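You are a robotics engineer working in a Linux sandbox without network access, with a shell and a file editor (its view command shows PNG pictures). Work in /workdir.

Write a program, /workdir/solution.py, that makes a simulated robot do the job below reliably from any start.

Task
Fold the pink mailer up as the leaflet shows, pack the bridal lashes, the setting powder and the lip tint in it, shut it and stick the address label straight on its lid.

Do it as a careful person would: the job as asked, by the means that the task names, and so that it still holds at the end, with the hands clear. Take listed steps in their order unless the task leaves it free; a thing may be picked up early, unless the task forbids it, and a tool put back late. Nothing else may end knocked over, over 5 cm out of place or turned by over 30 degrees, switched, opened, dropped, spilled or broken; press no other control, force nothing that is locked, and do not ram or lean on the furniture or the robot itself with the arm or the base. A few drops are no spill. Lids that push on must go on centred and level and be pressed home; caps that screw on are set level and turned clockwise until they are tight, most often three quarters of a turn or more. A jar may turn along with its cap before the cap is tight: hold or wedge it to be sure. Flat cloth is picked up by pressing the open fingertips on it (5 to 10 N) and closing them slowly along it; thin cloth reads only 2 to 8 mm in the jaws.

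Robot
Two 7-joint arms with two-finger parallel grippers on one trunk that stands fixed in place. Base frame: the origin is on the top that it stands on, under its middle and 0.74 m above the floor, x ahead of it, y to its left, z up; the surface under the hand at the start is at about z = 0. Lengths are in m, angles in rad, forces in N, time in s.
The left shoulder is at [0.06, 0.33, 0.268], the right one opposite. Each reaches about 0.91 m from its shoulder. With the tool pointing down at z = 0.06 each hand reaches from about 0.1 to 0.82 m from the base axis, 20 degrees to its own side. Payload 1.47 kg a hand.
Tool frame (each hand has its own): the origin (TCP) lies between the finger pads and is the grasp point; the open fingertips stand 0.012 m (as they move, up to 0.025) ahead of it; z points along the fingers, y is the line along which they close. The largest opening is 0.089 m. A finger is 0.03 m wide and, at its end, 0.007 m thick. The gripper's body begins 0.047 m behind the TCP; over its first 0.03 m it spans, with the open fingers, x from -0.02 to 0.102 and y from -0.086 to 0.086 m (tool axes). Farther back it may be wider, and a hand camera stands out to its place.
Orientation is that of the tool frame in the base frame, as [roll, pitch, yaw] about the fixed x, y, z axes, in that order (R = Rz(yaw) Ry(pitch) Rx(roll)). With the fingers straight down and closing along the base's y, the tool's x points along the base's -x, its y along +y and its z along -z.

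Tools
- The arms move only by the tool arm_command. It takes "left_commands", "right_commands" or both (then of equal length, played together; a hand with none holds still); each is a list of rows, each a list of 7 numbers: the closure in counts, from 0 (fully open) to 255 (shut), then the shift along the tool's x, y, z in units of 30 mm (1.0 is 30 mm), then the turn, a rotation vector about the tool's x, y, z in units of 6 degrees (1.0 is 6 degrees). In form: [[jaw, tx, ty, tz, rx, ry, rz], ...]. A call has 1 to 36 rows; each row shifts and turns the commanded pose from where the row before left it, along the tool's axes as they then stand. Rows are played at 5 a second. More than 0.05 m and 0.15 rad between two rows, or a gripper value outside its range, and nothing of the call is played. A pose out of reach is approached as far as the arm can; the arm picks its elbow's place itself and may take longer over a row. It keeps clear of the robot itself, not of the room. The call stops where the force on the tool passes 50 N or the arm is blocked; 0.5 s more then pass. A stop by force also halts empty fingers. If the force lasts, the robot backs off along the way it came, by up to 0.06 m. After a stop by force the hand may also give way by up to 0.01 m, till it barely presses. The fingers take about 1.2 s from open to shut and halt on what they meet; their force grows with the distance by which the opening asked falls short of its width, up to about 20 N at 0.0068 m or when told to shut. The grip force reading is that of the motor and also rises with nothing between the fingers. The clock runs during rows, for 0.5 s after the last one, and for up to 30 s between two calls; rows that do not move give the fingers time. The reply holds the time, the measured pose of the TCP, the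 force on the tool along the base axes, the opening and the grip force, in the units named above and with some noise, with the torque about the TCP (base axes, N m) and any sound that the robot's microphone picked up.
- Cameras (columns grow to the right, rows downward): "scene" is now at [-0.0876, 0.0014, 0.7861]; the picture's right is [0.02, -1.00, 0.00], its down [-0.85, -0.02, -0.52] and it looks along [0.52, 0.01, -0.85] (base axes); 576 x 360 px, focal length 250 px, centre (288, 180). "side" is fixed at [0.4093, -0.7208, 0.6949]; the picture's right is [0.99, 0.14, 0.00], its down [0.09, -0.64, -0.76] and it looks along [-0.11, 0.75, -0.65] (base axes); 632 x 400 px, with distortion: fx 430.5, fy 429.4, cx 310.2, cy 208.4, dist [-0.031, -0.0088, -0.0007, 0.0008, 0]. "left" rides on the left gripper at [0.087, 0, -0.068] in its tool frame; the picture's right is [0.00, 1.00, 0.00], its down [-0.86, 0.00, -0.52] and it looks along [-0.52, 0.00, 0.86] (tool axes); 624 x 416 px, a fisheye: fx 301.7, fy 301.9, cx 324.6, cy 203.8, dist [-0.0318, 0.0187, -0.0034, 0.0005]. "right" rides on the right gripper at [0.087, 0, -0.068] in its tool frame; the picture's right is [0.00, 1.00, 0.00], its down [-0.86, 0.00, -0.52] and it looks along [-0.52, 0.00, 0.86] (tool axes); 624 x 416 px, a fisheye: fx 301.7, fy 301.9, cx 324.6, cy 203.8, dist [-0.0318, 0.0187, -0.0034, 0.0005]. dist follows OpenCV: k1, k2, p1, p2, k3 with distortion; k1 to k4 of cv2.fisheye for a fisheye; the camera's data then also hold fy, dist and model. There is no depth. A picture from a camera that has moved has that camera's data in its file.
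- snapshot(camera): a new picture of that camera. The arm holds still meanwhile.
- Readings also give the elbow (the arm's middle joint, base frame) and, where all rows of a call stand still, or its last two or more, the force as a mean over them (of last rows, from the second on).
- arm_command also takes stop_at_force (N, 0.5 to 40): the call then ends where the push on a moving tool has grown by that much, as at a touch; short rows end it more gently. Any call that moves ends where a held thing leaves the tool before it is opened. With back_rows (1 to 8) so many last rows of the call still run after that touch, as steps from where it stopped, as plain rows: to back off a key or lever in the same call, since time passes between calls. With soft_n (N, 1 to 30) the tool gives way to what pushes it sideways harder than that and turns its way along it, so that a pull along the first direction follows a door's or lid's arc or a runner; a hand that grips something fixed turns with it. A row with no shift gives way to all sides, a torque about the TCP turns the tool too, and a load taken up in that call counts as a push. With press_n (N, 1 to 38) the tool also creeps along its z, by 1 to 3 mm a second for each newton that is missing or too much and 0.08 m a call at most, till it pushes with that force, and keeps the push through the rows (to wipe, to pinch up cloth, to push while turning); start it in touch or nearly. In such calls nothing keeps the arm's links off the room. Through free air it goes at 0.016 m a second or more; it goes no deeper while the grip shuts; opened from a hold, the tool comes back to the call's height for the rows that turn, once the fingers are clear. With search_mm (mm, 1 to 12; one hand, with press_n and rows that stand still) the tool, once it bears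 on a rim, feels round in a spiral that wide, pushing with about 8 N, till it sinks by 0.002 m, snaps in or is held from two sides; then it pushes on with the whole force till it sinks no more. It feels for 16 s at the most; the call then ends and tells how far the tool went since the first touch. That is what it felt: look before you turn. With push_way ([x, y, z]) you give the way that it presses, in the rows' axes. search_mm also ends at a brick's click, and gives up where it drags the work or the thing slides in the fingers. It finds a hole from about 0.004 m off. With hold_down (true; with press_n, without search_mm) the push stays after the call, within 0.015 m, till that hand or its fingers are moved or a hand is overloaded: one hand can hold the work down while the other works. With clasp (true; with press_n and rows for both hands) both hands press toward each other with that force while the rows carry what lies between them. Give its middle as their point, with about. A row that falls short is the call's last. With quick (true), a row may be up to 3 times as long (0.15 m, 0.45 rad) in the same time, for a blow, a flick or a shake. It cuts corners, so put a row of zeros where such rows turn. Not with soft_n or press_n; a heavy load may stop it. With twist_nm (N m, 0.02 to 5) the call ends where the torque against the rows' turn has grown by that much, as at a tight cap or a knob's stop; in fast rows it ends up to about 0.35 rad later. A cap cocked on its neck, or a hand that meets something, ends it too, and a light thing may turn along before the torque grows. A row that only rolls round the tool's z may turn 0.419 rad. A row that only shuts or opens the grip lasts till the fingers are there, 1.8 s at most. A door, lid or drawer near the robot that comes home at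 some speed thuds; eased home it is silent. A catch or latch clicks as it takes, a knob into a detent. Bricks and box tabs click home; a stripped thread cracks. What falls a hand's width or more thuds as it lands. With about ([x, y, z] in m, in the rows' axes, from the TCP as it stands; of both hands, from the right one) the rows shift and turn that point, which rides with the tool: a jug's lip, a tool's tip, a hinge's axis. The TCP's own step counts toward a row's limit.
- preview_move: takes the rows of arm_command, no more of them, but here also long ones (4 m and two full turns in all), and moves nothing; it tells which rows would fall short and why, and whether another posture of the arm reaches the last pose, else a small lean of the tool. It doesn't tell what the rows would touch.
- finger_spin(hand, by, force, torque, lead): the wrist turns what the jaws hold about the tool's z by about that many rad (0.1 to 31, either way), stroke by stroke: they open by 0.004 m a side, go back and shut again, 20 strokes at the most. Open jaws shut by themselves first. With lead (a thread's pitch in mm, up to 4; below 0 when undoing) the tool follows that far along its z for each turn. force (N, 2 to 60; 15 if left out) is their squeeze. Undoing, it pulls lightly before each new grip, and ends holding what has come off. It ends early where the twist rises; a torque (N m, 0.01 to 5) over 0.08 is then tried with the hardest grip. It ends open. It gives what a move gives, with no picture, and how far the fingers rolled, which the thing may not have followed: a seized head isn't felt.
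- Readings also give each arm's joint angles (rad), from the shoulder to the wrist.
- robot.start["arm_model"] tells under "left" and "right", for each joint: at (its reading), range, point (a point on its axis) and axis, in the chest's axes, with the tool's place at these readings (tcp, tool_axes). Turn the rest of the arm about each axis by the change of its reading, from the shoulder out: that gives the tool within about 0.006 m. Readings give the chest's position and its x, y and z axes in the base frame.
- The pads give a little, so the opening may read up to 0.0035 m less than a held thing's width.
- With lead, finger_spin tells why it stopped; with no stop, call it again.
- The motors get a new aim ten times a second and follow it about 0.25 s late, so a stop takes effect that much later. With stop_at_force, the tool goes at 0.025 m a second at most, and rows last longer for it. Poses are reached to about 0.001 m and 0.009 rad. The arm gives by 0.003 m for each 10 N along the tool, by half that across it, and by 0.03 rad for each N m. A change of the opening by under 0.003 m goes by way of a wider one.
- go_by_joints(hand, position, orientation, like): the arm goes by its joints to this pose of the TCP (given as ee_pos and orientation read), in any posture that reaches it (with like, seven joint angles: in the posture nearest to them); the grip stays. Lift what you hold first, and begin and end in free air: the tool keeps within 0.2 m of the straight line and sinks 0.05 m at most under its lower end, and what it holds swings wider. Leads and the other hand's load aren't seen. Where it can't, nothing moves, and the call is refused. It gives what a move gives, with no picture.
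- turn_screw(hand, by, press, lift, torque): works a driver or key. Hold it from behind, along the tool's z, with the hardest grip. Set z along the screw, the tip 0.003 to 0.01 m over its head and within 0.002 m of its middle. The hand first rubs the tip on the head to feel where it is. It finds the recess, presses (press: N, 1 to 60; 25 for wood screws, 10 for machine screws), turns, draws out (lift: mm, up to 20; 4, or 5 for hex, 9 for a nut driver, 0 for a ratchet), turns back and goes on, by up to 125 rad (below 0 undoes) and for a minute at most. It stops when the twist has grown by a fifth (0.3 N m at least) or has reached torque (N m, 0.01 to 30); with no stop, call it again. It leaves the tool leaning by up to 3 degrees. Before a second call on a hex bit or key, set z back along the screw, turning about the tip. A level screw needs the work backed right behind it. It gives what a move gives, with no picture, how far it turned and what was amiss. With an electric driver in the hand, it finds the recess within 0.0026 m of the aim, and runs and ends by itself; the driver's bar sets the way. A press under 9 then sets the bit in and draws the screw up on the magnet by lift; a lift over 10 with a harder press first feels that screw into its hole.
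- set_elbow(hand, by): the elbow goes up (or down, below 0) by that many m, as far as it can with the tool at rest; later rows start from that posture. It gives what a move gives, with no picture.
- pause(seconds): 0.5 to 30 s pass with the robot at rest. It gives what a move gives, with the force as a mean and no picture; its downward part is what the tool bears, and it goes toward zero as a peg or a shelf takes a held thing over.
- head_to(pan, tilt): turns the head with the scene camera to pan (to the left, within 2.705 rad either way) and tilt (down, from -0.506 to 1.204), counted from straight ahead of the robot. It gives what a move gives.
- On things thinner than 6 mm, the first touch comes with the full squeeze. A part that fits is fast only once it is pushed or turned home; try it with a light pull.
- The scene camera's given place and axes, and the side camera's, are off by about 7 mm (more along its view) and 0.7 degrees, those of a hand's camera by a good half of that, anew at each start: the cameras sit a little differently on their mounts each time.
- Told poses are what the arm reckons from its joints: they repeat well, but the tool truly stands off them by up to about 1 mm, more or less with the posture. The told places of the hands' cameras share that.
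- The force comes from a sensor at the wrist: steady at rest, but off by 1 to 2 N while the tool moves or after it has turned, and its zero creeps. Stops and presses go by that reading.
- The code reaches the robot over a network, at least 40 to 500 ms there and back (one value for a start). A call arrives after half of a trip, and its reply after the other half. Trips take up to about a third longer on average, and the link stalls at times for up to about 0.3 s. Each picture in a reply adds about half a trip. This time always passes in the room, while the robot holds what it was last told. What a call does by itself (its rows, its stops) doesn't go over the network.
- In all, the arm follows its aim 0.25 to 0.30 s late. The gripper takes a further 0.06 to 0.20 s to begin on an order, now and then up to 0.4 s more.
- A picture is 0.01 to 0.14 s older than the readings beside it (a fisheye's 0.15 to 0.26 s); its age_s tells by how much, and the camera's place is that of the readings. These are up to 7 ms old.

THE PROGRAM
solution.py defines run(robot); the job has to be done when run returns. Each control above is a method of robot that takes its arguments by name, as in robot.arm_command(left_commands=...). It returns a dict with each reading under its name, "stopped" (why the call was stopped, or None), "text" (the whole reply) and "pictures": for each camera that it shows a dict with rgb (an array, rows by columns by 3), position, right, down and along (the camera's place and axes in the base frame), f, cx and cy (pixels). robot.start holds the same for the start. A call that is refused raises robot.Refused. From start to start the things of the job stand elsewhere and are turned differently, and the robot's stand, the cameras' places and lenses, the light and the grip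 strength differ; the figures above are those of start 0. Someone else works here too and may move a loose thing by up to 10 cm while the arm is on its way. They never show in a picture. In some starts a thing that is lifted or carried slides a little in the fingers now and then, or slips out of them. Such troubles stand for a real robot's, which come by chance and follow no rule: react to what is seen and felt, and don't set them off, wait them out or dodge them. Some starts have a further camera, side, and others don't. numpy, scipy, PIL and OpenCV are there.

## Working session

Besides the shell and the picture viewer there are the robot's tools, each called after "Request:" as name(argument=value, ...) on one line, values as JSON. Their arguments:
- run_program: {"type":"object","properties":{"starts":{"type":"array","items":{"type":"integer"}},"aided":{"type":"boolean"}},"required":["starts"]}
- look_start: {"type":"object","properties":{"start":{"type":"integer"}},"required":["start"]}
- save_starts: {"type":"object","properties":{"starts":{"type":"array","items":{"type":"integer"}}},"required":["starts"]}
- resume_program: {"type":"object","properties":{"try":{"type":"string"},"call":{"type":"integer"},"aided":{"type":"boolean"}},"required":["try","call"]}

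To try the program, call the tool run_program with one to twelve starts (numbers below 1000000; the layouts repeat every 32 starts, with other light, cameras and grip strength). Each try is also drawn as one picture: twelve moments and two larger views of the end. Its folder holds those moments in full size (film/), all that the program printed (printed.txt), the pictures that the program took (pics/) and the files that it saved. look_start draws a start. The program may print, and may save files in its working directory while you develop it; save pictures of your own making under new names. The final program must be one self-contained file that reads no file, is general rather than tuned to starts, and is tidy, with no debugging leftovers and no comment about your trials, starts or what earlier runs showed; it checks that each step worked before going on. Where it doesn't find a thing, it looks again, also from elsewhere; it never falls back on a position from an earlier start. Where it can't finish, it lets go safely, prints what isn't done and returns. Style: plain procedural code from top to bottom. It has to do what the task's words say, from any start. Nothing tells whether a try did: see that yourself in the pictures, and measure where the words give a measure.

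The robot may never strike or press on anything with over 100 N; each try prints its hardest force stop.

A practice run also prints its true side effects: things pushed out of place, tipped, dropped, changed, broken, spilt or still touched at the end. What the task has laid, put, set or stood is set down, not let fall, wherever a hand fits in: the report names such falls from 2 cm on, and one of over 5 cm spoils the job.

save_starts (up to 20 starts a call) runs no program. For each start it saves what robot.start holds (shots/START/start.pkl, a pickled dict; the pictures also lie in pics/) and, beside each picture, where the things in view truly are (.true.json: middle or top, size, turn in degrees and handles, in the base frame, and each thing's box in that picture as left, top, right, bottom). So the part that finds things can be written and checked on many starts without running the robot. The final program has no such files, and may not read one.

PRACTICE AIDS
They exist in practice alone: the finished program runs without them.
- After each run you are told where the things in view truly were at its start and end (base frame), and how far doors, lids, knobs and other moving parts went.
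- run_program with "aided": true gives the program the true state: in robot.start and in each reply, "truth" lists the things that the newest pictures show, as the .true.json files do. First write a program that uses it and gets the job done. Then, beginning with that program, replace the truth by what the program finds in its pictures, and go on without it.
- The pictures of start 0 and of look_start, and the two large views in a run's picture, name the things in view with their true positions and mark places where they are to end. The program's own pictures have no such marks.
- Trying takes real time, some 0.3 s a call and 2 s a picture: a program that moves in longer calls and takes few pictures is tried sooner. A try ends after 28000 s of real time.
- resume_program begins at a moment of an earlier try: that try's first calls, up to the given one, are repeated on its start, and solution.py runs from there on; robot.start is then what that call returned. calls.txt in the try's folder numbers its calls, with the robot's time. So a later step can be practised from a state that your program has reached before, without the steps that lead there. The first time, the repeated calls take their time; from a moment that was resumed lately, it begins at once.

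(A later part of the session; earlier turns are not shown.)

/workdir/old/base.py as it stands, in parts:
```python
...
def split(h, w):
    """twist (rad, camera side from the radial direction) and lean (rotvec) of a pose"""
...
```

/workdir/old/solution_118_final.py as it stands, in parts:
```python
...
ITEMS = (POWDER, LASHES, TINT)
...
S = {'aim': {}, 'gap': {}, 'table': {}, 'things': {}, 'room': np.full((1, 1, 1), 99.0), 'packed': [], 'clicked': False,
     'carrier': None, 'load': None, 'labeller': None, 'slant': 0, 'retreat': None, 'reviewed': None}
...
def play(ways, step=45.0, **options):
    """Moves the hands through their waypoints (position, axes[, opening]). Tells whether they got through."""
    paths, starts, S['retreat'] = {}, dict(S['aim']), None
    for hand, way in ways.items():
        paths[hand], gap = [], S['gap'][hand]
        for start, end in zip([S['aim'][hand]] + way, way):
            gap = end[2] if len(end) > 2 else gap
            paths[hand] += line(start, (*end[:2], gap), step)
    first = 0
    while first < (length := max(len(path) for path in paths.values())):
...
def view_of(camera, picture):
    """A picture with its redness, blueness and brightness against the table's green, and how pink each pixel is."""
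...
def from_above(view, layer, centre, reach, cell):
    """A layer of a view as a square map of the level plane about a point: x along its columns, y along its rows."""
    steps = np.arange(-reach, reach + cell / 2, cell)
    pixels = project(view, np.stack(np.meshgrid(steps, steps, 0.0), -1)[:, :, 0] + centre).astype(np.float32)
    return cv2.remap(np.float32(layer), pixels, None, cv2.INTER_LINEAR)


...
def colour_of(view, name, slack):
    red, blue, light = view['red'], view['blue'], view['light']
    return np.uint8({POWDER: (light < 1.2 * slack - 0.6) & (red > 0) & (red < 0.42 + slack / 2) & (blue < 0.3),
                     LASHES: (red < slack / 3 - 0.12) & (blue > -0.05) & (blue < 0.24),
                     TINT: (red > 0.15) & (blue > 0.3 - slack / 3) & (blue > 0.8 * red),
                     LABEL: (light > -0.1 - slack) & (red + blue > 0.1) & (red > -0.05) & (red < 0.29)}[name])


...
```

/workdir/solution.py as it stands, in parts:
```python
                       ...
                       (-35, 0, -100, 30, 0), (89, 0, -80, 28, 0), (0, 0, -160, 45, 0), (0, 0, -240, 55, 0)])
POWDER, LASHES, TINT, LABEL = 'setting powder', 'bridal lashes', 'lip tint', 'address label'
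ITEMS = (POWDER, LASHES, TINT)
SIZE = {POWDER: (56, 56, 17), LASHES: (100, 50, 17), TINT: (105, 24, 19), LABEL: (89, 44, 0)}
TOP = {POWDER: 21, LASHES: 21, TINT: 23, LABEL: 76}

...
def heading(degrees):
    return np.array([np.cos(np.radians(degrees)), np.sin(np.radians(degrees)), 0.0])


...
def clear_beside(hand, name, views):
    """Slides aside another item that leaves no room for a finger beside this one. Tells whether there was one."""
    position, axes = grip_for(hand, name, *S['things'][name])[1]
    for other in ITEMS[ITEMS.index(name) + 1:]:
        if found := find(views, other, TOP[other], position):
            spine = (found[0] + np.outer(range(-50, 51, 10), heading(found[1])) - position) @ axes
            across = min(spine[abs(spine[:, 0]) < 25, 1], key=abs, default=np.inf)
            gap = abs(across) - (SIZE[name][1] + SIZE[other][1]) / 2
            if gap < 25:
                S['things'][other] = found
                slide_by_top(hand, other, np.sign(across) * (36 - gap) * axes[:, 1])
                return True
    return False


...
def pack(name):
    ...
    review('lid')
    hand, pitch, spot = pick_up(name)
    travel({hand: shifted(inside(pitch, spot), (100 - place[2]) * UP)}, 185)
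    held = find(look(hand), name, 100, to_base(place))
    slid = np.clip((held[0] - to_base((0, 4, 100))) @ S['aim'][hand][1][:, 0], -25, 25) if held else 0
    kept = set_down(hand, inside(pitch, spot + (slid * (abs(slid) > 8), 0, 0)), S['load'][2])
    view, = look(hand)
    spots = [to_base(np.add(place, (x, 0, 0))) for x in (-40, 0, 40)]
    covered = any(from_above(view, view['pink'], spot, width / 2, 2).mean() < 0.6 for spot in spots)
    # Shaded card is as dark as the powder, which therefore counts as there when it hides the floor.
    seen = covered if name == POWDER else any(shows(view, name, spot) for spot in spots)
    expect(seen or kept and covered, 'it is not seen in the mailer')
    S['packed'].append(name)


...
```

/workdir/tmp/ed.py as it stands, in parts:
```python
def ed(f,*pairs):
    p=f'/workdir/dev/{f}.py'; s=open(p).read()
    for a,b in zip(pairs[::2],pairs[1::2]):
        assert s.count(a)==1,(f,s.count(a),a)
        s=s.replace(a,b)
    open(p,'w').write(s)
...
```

View /workdir/runs/119_start192/film.png

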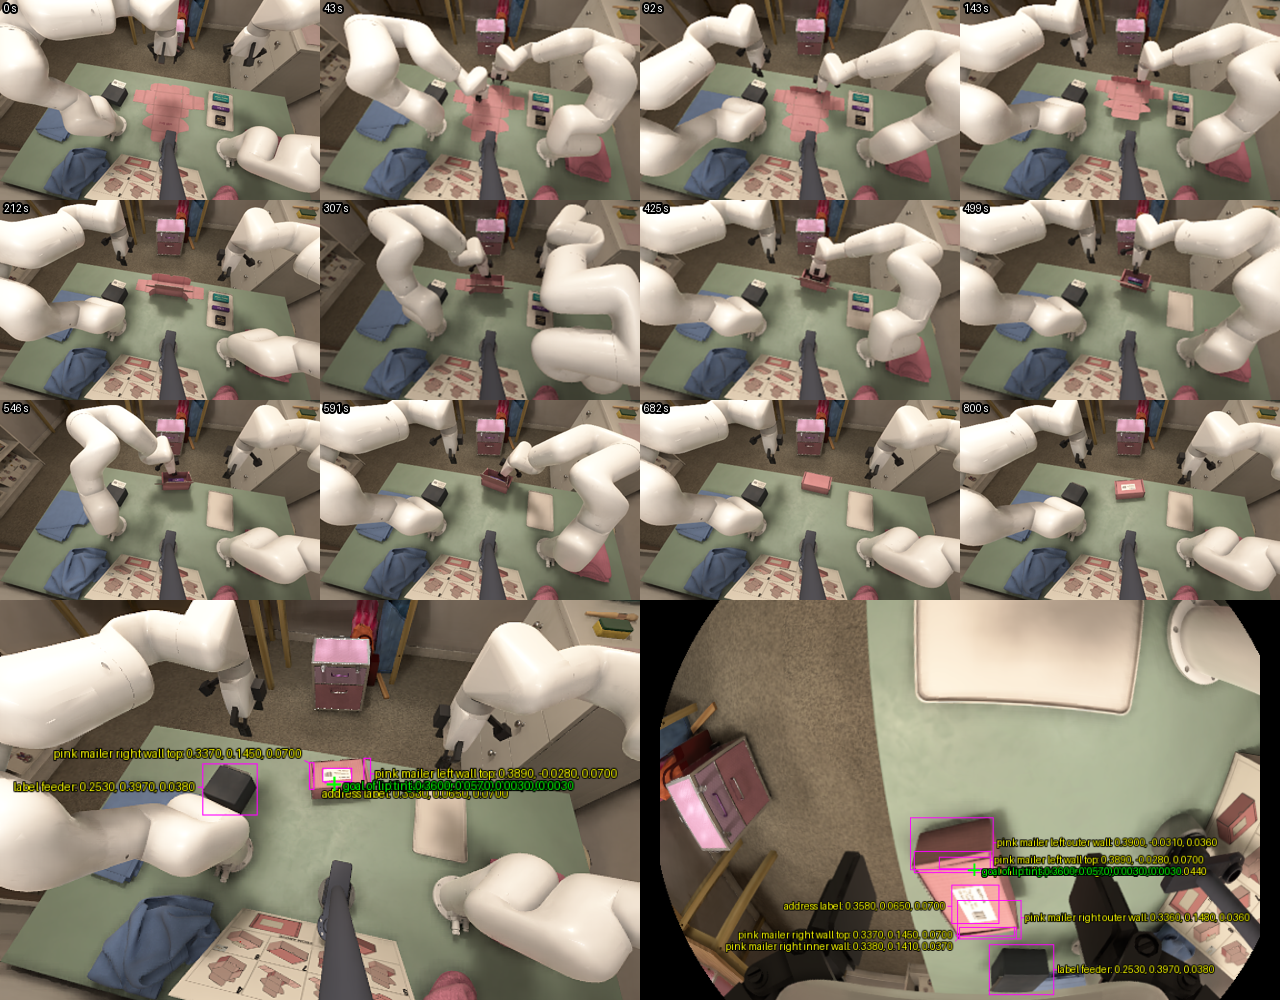

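```bash
cd /workdir && ls runs/119_start192 runs/119_start192/film && ls runs/119_start192/pics | grep png | tail -75 | tr '\n' ' '; cat tmp/p.py; grep -n "snapshot" runs/119_start192/calls.txt | tail -60 | cut -c1-90; cat runs/119_start*/printed.txt
```

```text
runs/119_start192:
calls.txt
film
film.png
pics
printed.txt
solution.py

runs/119_start192/film:
00_0s.png
01_43s.png
02_92s.png
03_143s.png
04_212s.png
05_307s.png
06_425s.png
07_499s.png
08_546s.png
09_591s.png
10_682s.png
11_800s.png
160_scene.png 183_left.png 184_right.png 185_scene.png 189_left.png 190_right.png 191_scene.png 196_left.png 197_right.png 198_scene.png 224_left.png 225_right.png 226_scene.png 230_left.png 231_right.png 232_scene.png 236_right.png 239_right.png 243_right.png 250_right.png 253_left.png 254_right.png 255_scene.png 258_right.png 261_right.png 265_right.png 272_right.png 275_left.png 276_right.png 277_scene.png 281_right.png 284_right.png 288_right.png 295_right.png 298_left.png 299_right.png 300_scene.png 305_left.png 306_right.png 307_scene.png 309_left.png 310_right.png 311_scene.png 318_left.png 319_right.png 320_scene.png 324_left.png 325_right.png 326_scene.png 331_left.png 332_right.png 333_scene.png 335_left.png 336_right.png 337_scene.png 345_left.png 346_right.png 347_scene.png 357_left.png 358_right.png 359_scene.png 362_left.png 363_right.png 364_scene.png 391_left.png 392_right.png 393_scene.png 405_left.png 406_right.png 407_scene.png 411_left.png 418_left.png 422_right.png 436_right.png 457_right.png # p.py cols scale RUN:t0-t1:cams[:x0,y0,x1,y1] ...   montage of a run's pictures by time -> tmp/o.png
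import sys,glob,os,cv2,numpy as np
def pics(run):
    ts=[float(l.split()[1]) for l in open(f'/workdir/runs/{run}/calls.txt') if l[0].isdigit() and 'snapshot' in l]
    fs=sorted((f for f in glob.glob(f'/workdir/runs/{run}/pics/*.png') if not os.path.basename(f).startswith('000_')),key=lambda f:int(os.path.basename(f).split('_')[0]))
    return list(zip(ts[-len(fs):],fs))
if __name__=='__main__':
    if os.path.exists('/workdir/tmp/o.png'): os.remove('/workdir/tmp/o.png')
    cols,sc=int(sys.argv[1]),float(sys.argv[2]); ims=[]
    for a in sys.argv[3:]:
        run,span,cams,*crop=a.split(':'); t0,t1=map(float,span.split('-'))
        for t,f in pics(run):
            cam=f.split('_')[-1][:-4]
            if t0<=t<=t1 and cam in cams:
                im=cv2.imread(f)
                if crop: x0,y0,x1,y1=map(int,crop[0].split(',')); im=im[y0:y1,x0:x1]
                im=cv2.resize(im,None,fx=sc,fy=sc,interpolation=cv2.INTER_CUBIC if sc>1 else cv2.INTER_AREA)
                cv2.putText(im,f"{run.split('start')[1]} {t:.0f}s {os.path.basename(f)[:-4]}",(4,14),0,0.45,(0,255,255),1); ims.append(im)
    H=max(i.shape[0] for i in ims);W=max(i.shape[1] for i in ims); cols=min(cols,len(ims))
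    M=np.zeros(((len(ims)+cols-1)//cols*H,cols*W,3),np.uint8)
    for k,i in enumerate(ims): M[k//cols*H:k//cols*H+i.shape[0],k%cols*W:k%cols*W+i.shape[1]]=i
    cv2.imwrite('/workdir/tmp/o.png',M); print(len(ims),M.shape)
198:198 403.2 s snapshot
202:202 410.6 s snapshot
205:205 414.1 s snapshot
209:209 423.1 s snapshot
215:215 430.6 s snapshot
218:218 435.8 s snapshot
219:219 436.1 s snapshot
220:220 436.4 s snapshot
223:223 442.3 s snapshot
226:226 447.4 s snapshot
230:230 455.9 s snapshot
236:236 463.2 s snapshot
239:239 470.8 s snapshot
240:240 471.0 s snapshot
241:241 471.3 s snapshot
245:245 478.8 s snapshot
248:248 483.6 s snapshot
252:252 492.5 s snapshot
258:258 500.1 s snapshot
261:261 507.7 s snapshot
262:262 508.0 s snapshot
263:263 508.2 s snapshot
268:268 521.2 s snapshot
269:269 521.4 s snapshot
270:270 521.7 s snapshot
272:272 523.2 s snapshot
273:273 523.5 s snapshot
274:274 523.7 s snapshot
281:281 545.6 s snapshot
282:282 545.9 s snapshot
283:283 546.1 s snapshot
287:287 552.0 s snapshot
288:288 552.2 s snapshot
289:289 552.5 s snapshot
294:294 564.8 s snapshot
295:295 565.1 s snapshot
296:296 565.4 s snapshot
298:298 566.9 s snapshot
299:299 567.2 s snapshot
300:300 567.5 s snapshot
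308:308 590.4 s snapshot
309:309 590.7 s snapshot
310:310 590.9 s snapshot
320:320 619.1 s snapshot
321:321 619.3 s snapshot
322:322 619.6 s snapshot
325:325 626.8 s snapshot
326:326 627.1 s snapshot
327:327 627.4 s snapshot
353:353 681.8 s snapshot
354:354 682.1 s snapshot
355:355 682.4 s snapshot
367:367 716.9 s snapshot
368:368 717.1 s snapshot
369:369 717.4 s snapshot
373:373 724.2 s snapshot
380:380 740.8 s snapshot
384:384 749.8 s snapshot
397:397 767.5 s snapshot
417:417 796.1 s snapshot
The mailer is folded, packed, shut and labelled.
The mailer is folded, packed, shut and labelled.
The mailer is folded, packed, shut and labelled.
The mailer is folded, packed, shut and labelled.
The mailer is folded, packed, shut and labelled.
The mailer is folded, packed, shut and labelled.
The mailer is folded, packed, shut and labelled.
The mailer is folded, packed, shut and labelled.
The mailer is folded, packed, shut and labelled.
The mailer is folded, packed, shut and labelled.
The mailer is folded, packed, shut and labelled.
The mailer is folded, packed, shut and labelled.
```

```bash
cd /workdir && python3 tmp/p.py 2 1 119_start192:422-431:right 119_start192:463-464:right 119_start192:500-501:right && cp tmp/o.png tmp/pack192.png && python3 - <<'E'
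import glob,os,cv2,numpy as np
ims=[]
for s in range(184,196):
    fs=sorted(glob.glob(f'runs/119_start{s}/pics/*.png'),key=lambda f:int(os.path.basename(f).split('_')[0]))
    im=cv2.imread(fs[-1])[0:340,110:530]
    cv2.putText(im:=np.ascontiguousarray(im),str(s),(4,18),0,0.6,(0,255,255),2); ims.append(im)
cv2.imwrite('tmp/lids119.png',np.vstack([np.hstack(ims[k:k+4]) for k in (0,4,8)]))
E
```

```text
4 (832, 1248, 3)
```

View /workdir/tmp/pack192.png

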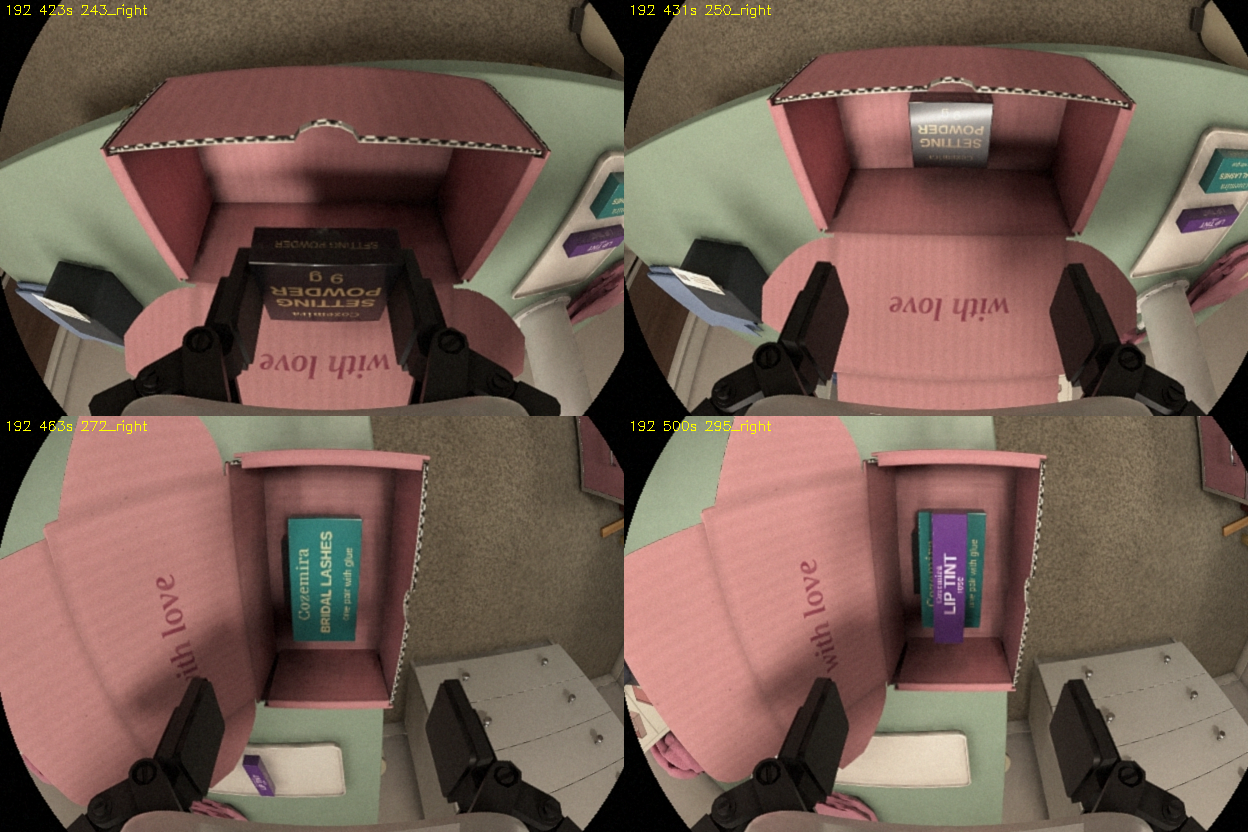

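View /workdir/tmp/lids119.png

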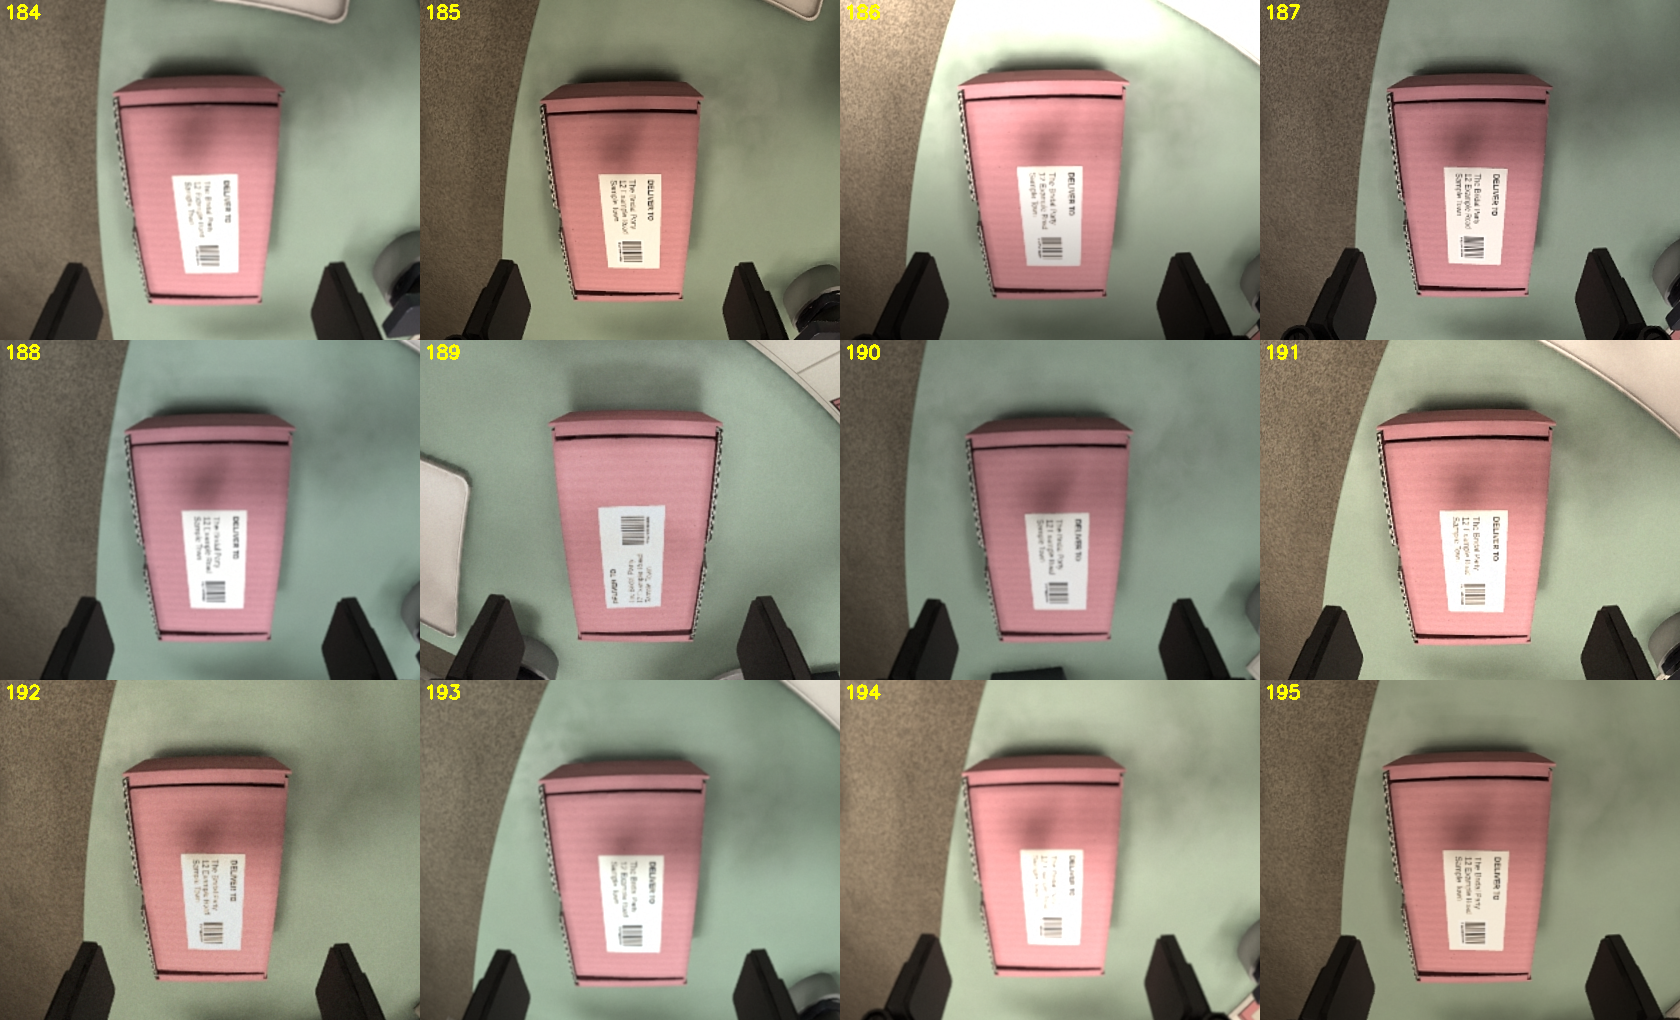

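```bash
cd /workdir; ls tmp | grep -i -E "leaf" ; ls; cat dev/mk.py; cat tmp/l.sh
```

```text
__pycache__
dev
dev_091
dev_096
dev_099
dev_101
dev_109
dev_110
dev_111
dev_114
dev_118
old
pics
runs
shots
solution.py
start0
tmp
# usage: mk.py [final] [from=RUN_startS:aim] [stop=aim] [spy=f1,f2] [extra=file]
import sys,pickle,base64,glob,os,py_compile
os.chdir('/workdir'); o=dict((a.split('=',1)+[1])[:2] for a in sys.argv[1:])
s=''.join(open(f'dev/{f}.py').read() for f in ('core','see','room','fold','shut','main'))
if 'final' not in o:
    s=s.replace("    if margin[spans] > min(","    log('  room', where_from(3).split()[-1], fm(start, 0), fm([margin[spans]], 0), '->', fm(places[tuple(cells[0])], 0), fm([margin[tuple(cells[0])], cost[tuple(cells[0])]], 0))\n    if margin[spans] > min(")
    s+=open('dev/dbg.py').read()
    if 'stop' in o: s+=f"STOP = {o['stop']!r}\n"
    if 'spy' in o: s+=f"SPY = {o['spy'].split(',')!r}\n"
    if 'slow' in o: s+=f"SLOW = {o['slow'].split(',')!r}\n"
    if 'extra' in o: s+=open(o['extra']).read()
    if 'from' in o:
        run,aim=o['from'].split(':'); st=[x for x in pickle.load(open(f'runs/{run}/log.pkl','rb'))[1] if x[0].startswith(aim)][0]
        calls=[l.split() for l in open(f'runs/{run}/calls.txt') if l[0].isdigit()]
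        print('resume',run,'call',[c[0] for c in calls if float(c[1])<=st[1]+0.06 and c[3]!='snapshot'][-1],st[:2],[' '.join(c) for c in calls if abs(float(c[1])-st[1])<1.5])
        cams=['scene','left','right']+['side']*bool(glob.glob(f"runs/*_{run.split('_')[1]}/pics/*side.png"))
        s+=f"RESUME = ({st[0]!r}, {base64.b64encode(st[2])!r}, {cams!r})\n"
open('solution.py','w').write(s); py_compile.compile('solution.py',doraise=True)
#!/bin/bash
# l.sh RUN [n]: troubles of each start of a run
for d in /workdir/runs/$1_start*; do echo "=== ${d##*/}"; awk '/^#/{h=$0;next} /!.*click|left the tool|travel:282/{next} /!|FAIL|at fail|REFUSED|Error/{if(h)print h;h="";print}' $d/log.txt | sed 's/, approached as far as the arm can: row [0-9]*//; s/ (the readings are from after the stop)//; s/<module>:74//; s/the force on the tool passed its limit at/force/' | cut -c1-200 | head -${2:-8}; grep "^label\|^The mailer" $d/printed.txt; done
```

```bash
cd /workdir && cat dev/dbg.py; cat tmp/ed.py; grep -l "ITEMS = " -r old dev_* 2>/dev/null | head -20 | xargs grep -h "ITEMS = " | sort | uniq -c; for r in $(ls -d runs/*_start* | sed 's/_start.*//' | sort -u); do f=$(ls ${r}_start*/solution.py 2>/dev/null | head -1); [ -n "$f" ] && echo "$r $(grep -h '^ITEMS' $f | cut -c1-110)"; done | awk '{k=$0; sub(/^[^ ]* /,"",k); if(k!=p) print; p=k}'
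```

```text
import sys, pickle, traceback, time, zlib, base64
np.set_printoptions(suppress=True, precision=1, linewidth=170)
T = {}; FRESH = set(); STATES = []; LOG = []; RESUME = None; STOP = None; SPY = ()
def log(*a, end='\n'):
    with open('log.txt', 'a') as f: f.write(' '.join(map(str, a)) + end)
def fm(v, d=1): return ','.join(f'{round(float(x), d) + 0:g}' for x in v)
def short(n): return ''.join(w[0] for w in n.split())
def where_from(k=4):
    f = sys._getframe(1); names = []
    while f:
        if f.f_code.co_name not in ('play', 'move', 'expect', 'call', 'nudge', 'attempt', 'run'): names.append(f'{f.f_code.co_name}:{f.f_lineno}')
        f = f.f_back
    return ' '.join(names[:k])
def take(r):
    for t in r.get('truth') or []:
        n = t['name'].replace('pink mailer ', ''); T[n] = t; FRESH.add(n)
class Proxy:
    def __init__(s, r): s.r = r; s.start = r.start; s.Refused = r.Refused
    def __getattr__(s, n):
        def call(**k):
            try: r = getattr(s.r, n)(**k)
            except s.Refused as e: log('  REFUSED', n, e, where_from()); raise
            if n != 'snapshot': FRESH.clear()
            take(r)
            if n == 'set_elbow': log('  elbow', f"t{r['time_s']:.0f}", k['hand'], fm(np.degrees(S['reply'][k['hand'] + '_joint angles']), 0), '->', fm(np.degrees(r[k['hand'] + '_joint angles']), 0), [l[:150] for l in r['text'].split('\n') if 'elbow' in l and '_elbow:' not in l])
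            odd = [l for l in r.get('text', '').split('\n') if any(w in l for w in ('out of reach', 'limit', 'blocked', 'heard', 'stopped in')) and 'stop_at_force' not in k and n != 'set_elbow']
            if odd: log(f"   ! t{r.get('time_s', 0):.0f}", ' | '.join(odd).replace('; the commanded pose is now the measured one', '')[:200], where_from(2))
            return r
        return call
def snap(*cams):
    for c in cams:
        if c in CAMS: S['robot'].snapshot(camera=c)
def tip(h, spot=TIP):
    p, R = pose(h); return to_mailer(p + R @ np.array(spot, float))
NAMES = {'front wall': 'front', 'back wall': 'back', 'lid': 'lid', 'tuck flap': 'tuck',
         **{f'{w} {a}': (b, s) for w, s in (('left', -1), ('right', 1)) for a, b in (('front ear', 'front ear'), ('back ear', 'back ear'), ('outer wall', 'outer'), ('wall top', 'top'), ('inner wall', 'inner'), ('lid wing', 'wing'))}}
def state():
    s = ' '.join(f"{short(n)}={T[n]['now']:.0f}/{M[k]:.0f}" for n, k in NAMES.items() if n in FRESH and (abs(T[n]['now'] - M[k]) > 3.5 or isinstance(k, str) and abs(M[k]) > 3))
    if 'pink mailer' in FRESH:
        m = T['pink mailer']; s += f" d={fm(to_mailer(1000 * np.array(m['centre']))[:2])},{wrap(m['yaw'] - M['yaw']):.1f}" + (f" tilt={m['tilt']}" if m['tilt'] else '')
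    return s
def check(tag='', hands=HANDS):
    log(f"  {tag} t{S['reply']['time_s']:.0f}", *[f"{h[0].upper()}({fm(tip(h), 0)})F({fm(force(h) @ mailer_axes(), 0)})o{opening(h):.1f}" for h in hands], state())
_locate, _expect, _attempt, _play, _run, _find, _bare, _plan, _survey = locate, expect, attempt, play, run, find, bareness, plan, survey
def bareness(v):
    S['bare'] = _bare(v); return S['bare']
def locate(*c, **k):
    t = time.process_time(); before = dict(M)
    try: _locate(*c, **k)
    finally:
        log(f"  loc t{S['reply']['time_s']:.0f} ({fm([M['x'], M['y'], M['yaw']], 0)})", state(), f"b{100 * S['bare']:.1f} {time.process_time() - t:.0f}s")
        LOG.append(dict(kind='loc', t=S['reply']['time_s'], before=before, after=dict(M), creases=c, truth={n: T[n] for n in FRESH}))
def find(views, name, top, near=None):
    r = _find(views, name, top, near)
    log('  find', name[:6], r and (fm([*r[0][:2], r[1]], 0), name in T and fm([*(r[0] - 1000 * np.array(T[name]['centre']))[:2], wrap(r[1] - T[name]['yaw'], 90), T[name]['tilt']])))
    return r
_line = label_line
def label_line(*a):
    r = _line(*a); t = T.get(LABEL)
    log('  line', fm(r), t and (fm([*to_mailer(1000 * np.array(t['centre'])), wrap(t['yaw'] - M['yaw'], 180), t['tilt']]), t['foot_top_z']), state()); return r
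def expect(c, trouble):
    if not c: log('  FAIL', trouble, where_from(2)); snap('scene', 'side'); check('at fail')
    _expect(c, trouble)
def attempt(aim, *a):
    if STOP and aim.startswith(STOP): snap('scene', 'side'); check('stop'); raise KeyboardInterrupt
    log(f"# {aim} t{S['reply']['time_s']:.1f}")
    STATES.append((aim, S['reply']['time_s'], zlib.compress(pickle.dumps(({k: (np.float16(np.minimum(v, 90)) if k == 'room' else v) for k, v in S.items() if k not in ('robot', 'reply', 'reviewed')}, dict(M))))))
    return _attempt(aim, *a)
SLOW = ()
def play(ways, step=45.0, **options):
    if not options and where_from(1).split(':')[0] in SLOW and len(ways) == 1 and len(*ways.values()) > 1:
        (h, way), = ways.items()
        for w in way:
            if not _play({h: [w]}, step): return False
            snap('side' if 'side' in CAMS else 'scene', partner(h)); check(where_from(1), (h,))
        return True
    before = {h: (S['aim'][h], list(S['reply'][h + '_joint angles'])) for h in ways}
    ok = _play(ways, step, **options); at_ = where_from()
    for h, way in ways.items():
        LOG.append(dict(kind='play', hand=h, q0=before[h][1], q1=list(S['reply'][h + '_joint angles']), ok=ok, t=S['reply']['time_s'], F=force(h), at=at_, tip=tip(h), opening=opening(h),
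                        path=[before[h][0]] + way))
    if any(n + ':' in at_ for n in SPY): snap('side' if 'side' in CAMS else 'scene'); check(at_.split()[0])
    return ok
def survey():
    if not RESUME: return _survey()
    s, m = pickle.loads(zlib.decompress(base64.b64decode(RESUME[1]))); S.update(s); S['room'] = S['room'].astype(float); M.update(m)
def plan():
    if RESUME: yaw, M['yaw'] = M['yaw'], (90 if np.isfinite(S['edge']) else -90)
    steps = _plan()
    if RESUME: M['yaw'] = yaw
    while RESUME and not steps[0][0].startswith(RESUME[0]): steps.pop(0)
    return steps
def run(robot):
    global CAMS
    take(robot.start); CAMS = list(robot.start['pictures']) if not RESUME else RESUME[2]
    robot = Proxy(robot)
    if 'left_ee_pos' not in robot.start: robot.start = robot.pause(seconds=0.5)
    try: _run(robot)
    except KeyboardInterrupt: pass
    except Exception: log(traceback.format_exc()); raise
    finally: pickle.dump((LOG, STATES), open('log.pkl', 'wb'))
def ed(f,*pairs):
    p=f'/workdir/dev/{f}.py'; s=open(p).read()
    for a,b in zip(pairs[::2],pairs[1::2]):
        assert s.count(a)==1,(f,s.count(a),a)
        s=s.replace(a,b)
    open(p,'w').write(s)
def fn(f,name,text):
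    import re
    p=f'/workdir/dev/{f}.py'; s=open(p).read()
    a=s.index(f'\ndef {name}(')+1; m=re.search(r'\n\n\n(?=\S)',s[a:]); b=a+m.start()+1 if m else len(s)
    open(p,'w').write(s[:a]+text.strip('\n')+'\n'+s[b:] if text else s[:a-2]+s[b:])
      4 ITEMS = (POWDER, LASHES, TINT)
      1 ITEMS = {'setting powder': (56, 56, 17), 'bridal lashes': (100, 50, 17), 'lip tint': (105, 24, 19)}
runs/060 ITEMS = {'setting powder': (56, 56, 17), 'bridal lashes': (100, 50, 17), 'lip tint': (105, 24, 19)}
runs/080 
runs/112 ITEMS = (POWDER, LASHES, TINT)
```

```bash
cd /workdir && cat tmp/st.py | head -30; cat runs/119_start192/pics/250_right*.json | head -c 700; echo; cat > tmp/cov.py <<'E'
import sys,glob,os,json,cv2,numpy as np,importlib.util
sp=importlib.util.spec_from_file_location('s','/workdir/old/solution_118_final.py'); s=importlib.util.module_from_spec(sp); sp.loader.exec_module(s)
def load(f):
    p=json.load(open(f[:-4]+'.json')); p['rgb']=cv2.imread(f)[...,::-1].copy(); return p
for d in sorted(glob.glob('runs/11[489]_start*')):
    fs=sorted((f for f in glob.glob(d+'/pics/*.png') if '/000_' not in f),key=lambda f:int(os.path.basename(f).split('_')[0]))
    cams=[f.split('_')[-1][:-4] for f in fs]; s.S['table'].clear()
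    for c in s.HANDS: s.view_of(c,load(fs[cams.index(c)]))
    ends=[k for k in range(3,len(fs)-3) if len(set(cams[k-3:k+1]))==1 and cams[k+1:k+4]==['left','right','scene']]
    out=[]
    for k,name,z in zip(ends,s.ITEMS[:2],(20,37)):
        v=s.view_of(cams[k],load(fs[k])); R=np.array([v['right'],v['down'],v['along']]).T@np.array([[0,1,0],[-.857,0,-.515],[-.515,0,.857]])
        tcp=1000*np.array(v['position'])-R@(87,0,-68); c=np.r_[(tcp+8*R[:,2])[:2],z]
        out.append(name[-6:]+' '+' '.join('%.2f'%s.from_above(v,np.maximum(v['pink'],m),c,28,2).mean() for m in (0,s.colour_of(v,s.LASHES,.15),v['red']<-0.05,v['red']<0,v['red']<0.05)))
    print(d[5:],len(ends),*out,sep=' | ')
E
python3 tmp/cov.py
```

```text
# st.py RUN: state after the survey, from a run's pictures -> tmp/state.b64
import sys,pickle,zlib,base64
exec(open('/workdir/dev/off.py').read()); exec(open('/workdir/dev/room.py').read())
sys.path.insert(0,'/workdir/tmp'); from p import pics
P=[f for t,f in pics(sys.argv[1])]
def look(*c): return [V(P.pop(0)) for _ in c]
def travel(*a): pass
survey()
print({k:round(v,1) for k,v in M.items()},S['things'])
open('tmp/state.b64','wb').write(base64.b64encode(zlib.compress(pickle.dumps(({k:(np.float16(np.minimum(v,90)) if k=='room' else v) for k,v in S.items() if k in ('table','things','room','edge')},dict(M))))))
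{"position": [0.5427, 0.0137, 0.1942], "right": [-0.1252, -0.9921, -0.0078], "down": [-0.6904, 0.0814, 0.7189], "along": [-0.7126, 0.0955, -0.6951], "f": 301.7, "cx": 324.6, "cy": 203.8, "fy": 301.9, "dist": [-0.0318, 0.0187, -0.0034, 0.0005], "model": "fisheye", "age_s": 0.172}
114_start160 | 3 | powder 0.36 0.36 0.36 0.36 0.36 | lashes 0.11 0.90 0.92 0.94 0.97
114_start161 | 3 | powder 0.31 0.31 0.31 0.31 0.31 | lashes 0.11 0.91 0.93 0.96 0.98
114_start162 | 3 | powder 0.36 0.36 0.36 0.36 0.36 | lashes 0.11 0.90 0.92 0.96 0.98
114_start163 | 3 | powder 0.35 0.35 0.35 0.35 0.35 | lashes 0.10 0.95 0.96 0.98 0.99
114_start164 | 3 | powder 0.19 0.19 0.19 0.19 0.19 | lashes 0.07 0.88 0.90 0.94 0.97
114_start165 | 3 | powder 0.40 0.40 0.40 0.40 0.40 | lashes 0.08 0.89 0.90 0.94 0.96
114_start166 | 3 | powder 0.32 0.32 0.32 0.32 0.32 | lashes 0.16 0.93 0.94 0.96 0.99
114_start167 | 3 | powder 0.33 0.33 0.33 0.33 0.33 | lashes 0.07 0.80 0.82 0.88 0.93
114_start168 | 4 | powder 1.00 1.00 1.00 1.00 1.00 | lashes 0.43 0.43 0.43 0.43 0.43
114_start169 | 3 | powder 0.36 0.36 0.36 0.36 0.36 | lashes 0.09 0.91 0.93 0.96 0.98
114_start170 | 3 | powder 0.31 0.31 0.31 0.31 0.31 | lashes 0.12 0.90 0.91 0.95 0.98
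114_start171 | 3 | powder 0.33 0.33 0.33 0.33 0.33 | lashes 0.10 0.90 0.91 0.95 0.97
118_start172 | 3 | powder 0.34 0.34 0.34 0.34 0.34 | lashes 0.04 0.88 0.90 0.93 0.95
118_start173 | 3 | powder 0.46 0.46 0.46 0.46 0.46 | lashes 0.08 0.89 0.90 0.92 0.94
118_start174 | 3 | powder 0.24 0.24 0.24 0.24 0.24 | lashes 0.09 0.90 0.91 0.95 0.97
118_start175 | 3 | powder 0.28 0.28 0.28 0.28 0.40 | lashes 0.11 0.96 0.97 0.99 0.99
118_start176 | 3 | powder 0.35 0.35 0.35 0.35 0.35 | lashes 0.05 0.88 0.89 0.93 0.96
118_start177 | 3 | powder 0.30 0.30 0.30 0.30 0.30 | lashes 0.06 0.88 0.89 0.92 0.94
118_start178 | 3 | powder 0.26 0.26 0.26 0.26 0.26 | lashes 0.07 0.87 0.88 0.92 0.96
118_start179 | 3 | powder 0.29 0.29 0.29 0.29 0.29 | lashes 0.09 0.81 0.84 0.89 0.94
118_start180 | 3 | powder 0.28 0.28 0.28 0.28 0.28 | lashes 0.13 0.93 0.95 0.96 0.98
118_start181 | 3 | powder 0.35 0.35 0.35 0.35 0.35 | lashes 0.10 0.90 0.91 0.94 0.96
118_start182 | 3 | powder 0.38 0.38 0.38 0.38 0.38 | lashes 0.12 0.91 0.93 0.95 0.97
118_start183 | 3 | powder 0.33 0.33 0.33 0.33 0.33 | lashes 0.11 0.91 0.93 0.95 0.97
119_start184 | 3 | powder 0.25 0.25 0.25 0.25 0.25 | lashes 0.13 0.94 0.96 0.98 0.99
119_start185 | 3 | powder 0.31 0.31 0.31 0.31 0.37 | lashes 0.17 0.93 0.94 0.96 0.98
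119_start186 | 3 | powder 0.30 0.30 0.30 0.30 0.30 | lashes 0.09 0.91 0.92 0.95 0.97
119_start187 | 3 | powder 0.31 0.31 0.31 0.31 0.31 | lashes 0.12 0.92 0.93 0.96 0.98
119_start188 | 3 | powder 0.34 0.34 0.34 0.34 0.34 | lashes 0.10 0.89 0.91 0.94 0.96
119_start189 | 3 | powder 0.31 0.31 0.31 0.31 0.31 | lashes 0.09 0.93 0.95 0.98 0.98
119_start190 | 3 | powder 0.34 0.34 0.34 0.34 0.34 | lashes 0.10 0.90 0.91 0.94 0.97
119_start191 | 3 | powder 0.14 0.14 0.14 0.14 0.15 | lashes 0.11 0.92 0.93 0.97 0.99
119_start192 | 3 | powder 0.30 0.30 0.30 0.30 0.30 | lashes 0.09 0.93 0.94 0.96 0.97
119_start193 | 3 | powder 0.32 0.32 0.32 0.32 0.32 | lashes 0.09 0.90 0.91 0.95 0.97
119_start194 | 3 | powder 0.32 0.32 0.32 0.32 0.32 | lashes 0.16 0.93 0.94 0.96 0.99
119_start195 | 3 | powder 0.31 0.31 0.31 0.31 0.31 | lashes 0.07 0.88 0.90 0.93 0.95
```

```bash
cd /workdir && grep -n "ITEMS = \|spine\|covered = any\|Shaded" dev/*.py | cut -c1-60 && cat > tmp/e.py <<'E'
exec(open('tmp/ed.py').read())
ed('core', "POWDER, LASHES, TINT, LABEL = 'setting powder', 'bridal lashes', 'lip tint', 'address label'\nITEMS = (POWDER, LASHES, TINT)",
   "LASHES, POWDER, TINT, LABEL = 'bridal lashes', 'setting powder', 'lip tint', 'address label'\nITEMS = (LASHES, POWDER, TINT)",
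   "{POWDER: (56, 56, 17), LASHES: (100, 50, 17),", "{LASHES: (100, 50, 17), POWDER: (56, 56, 17),",
   "{POWDER: 21, LASHES: 21,", "{LASHES: 21, POWDER: 21,")
ed('shut', """            spine = (found[0] + np.outer(range(-50, 51, 10), heading(found[1])) - position) @ axes
            across = min(spine[abs(spine[:, 0]) < 25, 1], key=abs, default=np.inf)
            gap = abs(across) - (SIZE[name][1] + SIZE[other][1]) / 2
""", """            length, width, _ = SIZE[other]
            spine = (found[0] + np.outer(np.linspace(-0.5, 0.5, 11), (length - width) * heading(found[1])) - position) @ axes
            across = min(spine[abs(spine[:, 0]) < 23 + width / 2, 1], key=abs, default=np.inf)
            gap = abs(across) - (SIZE[name][1] + width) / 2
""",
"""    covered = any(from_above(view, view['pink'], spot, width / 2, 2).mean() < 0.6 for spot in spots)
    # Shaded card is as dark as the powder, which therefore counts as there when it hides the floor.
""", """    beneath = np.maximum(view['pink'], (view['red'] < 0) & (LASHES in S['packed']))
    covered = any(from_above(view, beneath, spot, width / 2, 2).mean() < 0.6 for spot in spots)
    # Shaded card is as dark as the powder, which therefore counts as there when it hides what lies beneath.
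""")
E
python3 tmp/e.py && python3 dev/mk.py final && diff old/solution_118_final.py solution.py
```

```text
dev/core.py:25:ITEMS = (POWDER, LASHES, TINT)
dev/shut.py:64:            spine = (found[0] + np.outer(rang
dev/shut.py:65:            across = min(spine[abs(spine[:, 0
dev/shut.py:118:    covered = any(from_above(view, view['pin
dev/shut.py:119:    # Shaded card is as dark as the powder, 
24,27c24,27
< POWDER, LASHES, TINT, LABEL = 'setting powder', 'bridal lashes', 'lip tint', 'address label'
< ITEMS = (POWDER, LASHES, TINT)
< SIZE = {POWDER: (56, 56, 17), LASHES: (100, 50, 17), TINT: (105, 24, 19), LABEL: (89, 44, 0)}
< TOP = {POWDER: 21, LASHES: 21, TINT: 23, LABEL: 76}
---
> LASHES, POWDER, TINT, LABEL = 'bridal lashes', 'setting powder', 'lip tint', 'address label'
> ITEMS = (LASHES, POWDER, TINT)
> SIZE = {LASHES: (100, 50, 17), POWDER: (56, 56, 17), TINT: (105, 24, 19), LABEL: (89, 44, 0)}
> TOP = {LASHES: 21, POWDER: 21, TINT: 23, LABEL: 76}
1220,1222c1220,1223
<             spine = (found[0] + np.outer(range(-50, 51, 10), heading(found[1])) - position) @ axes
<             across = min(spine[abs(spine[:, 0]) < 25, 1], key=abs, default=np.inf)
<             gap = abs(across) - (SIZE[name][1] + SIZE[other][1]) / 2
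---
>             length, width, _ = SIZE[other]
>             spine = (found[0] + np.outer(np.linspace(-0.5, 0.5, 11), (length - width) * heading(found[1])) - position) @ axes
>             across = min(spine[abs(spine[:, 0]) < 23 + width / 2, 1], key=abs, default=np.inf)
>             gap = abs(across) - (SIZE[name][1] + width) / 2
1274,1275c1275,1277
<     covered = any(from_above(view, view['pink'], spot, width / 2, 2).mean() < 0.6 for spot in spots)
<     # Shaded card is as dark as the powder, which therefore counts as there when it hides the floor.
---
>     beneath = np.maximum(view['pink'], (view['red'] < 0) & (LASHES in S['packed']))
>     covered = any(from_above(view, beneath, spot, width / 2, 2).mean() < 0.6 for spot in spots)
>     # Shaded card is as dark as the powder, which therefore counts as there when it hides what lies beneath.
```

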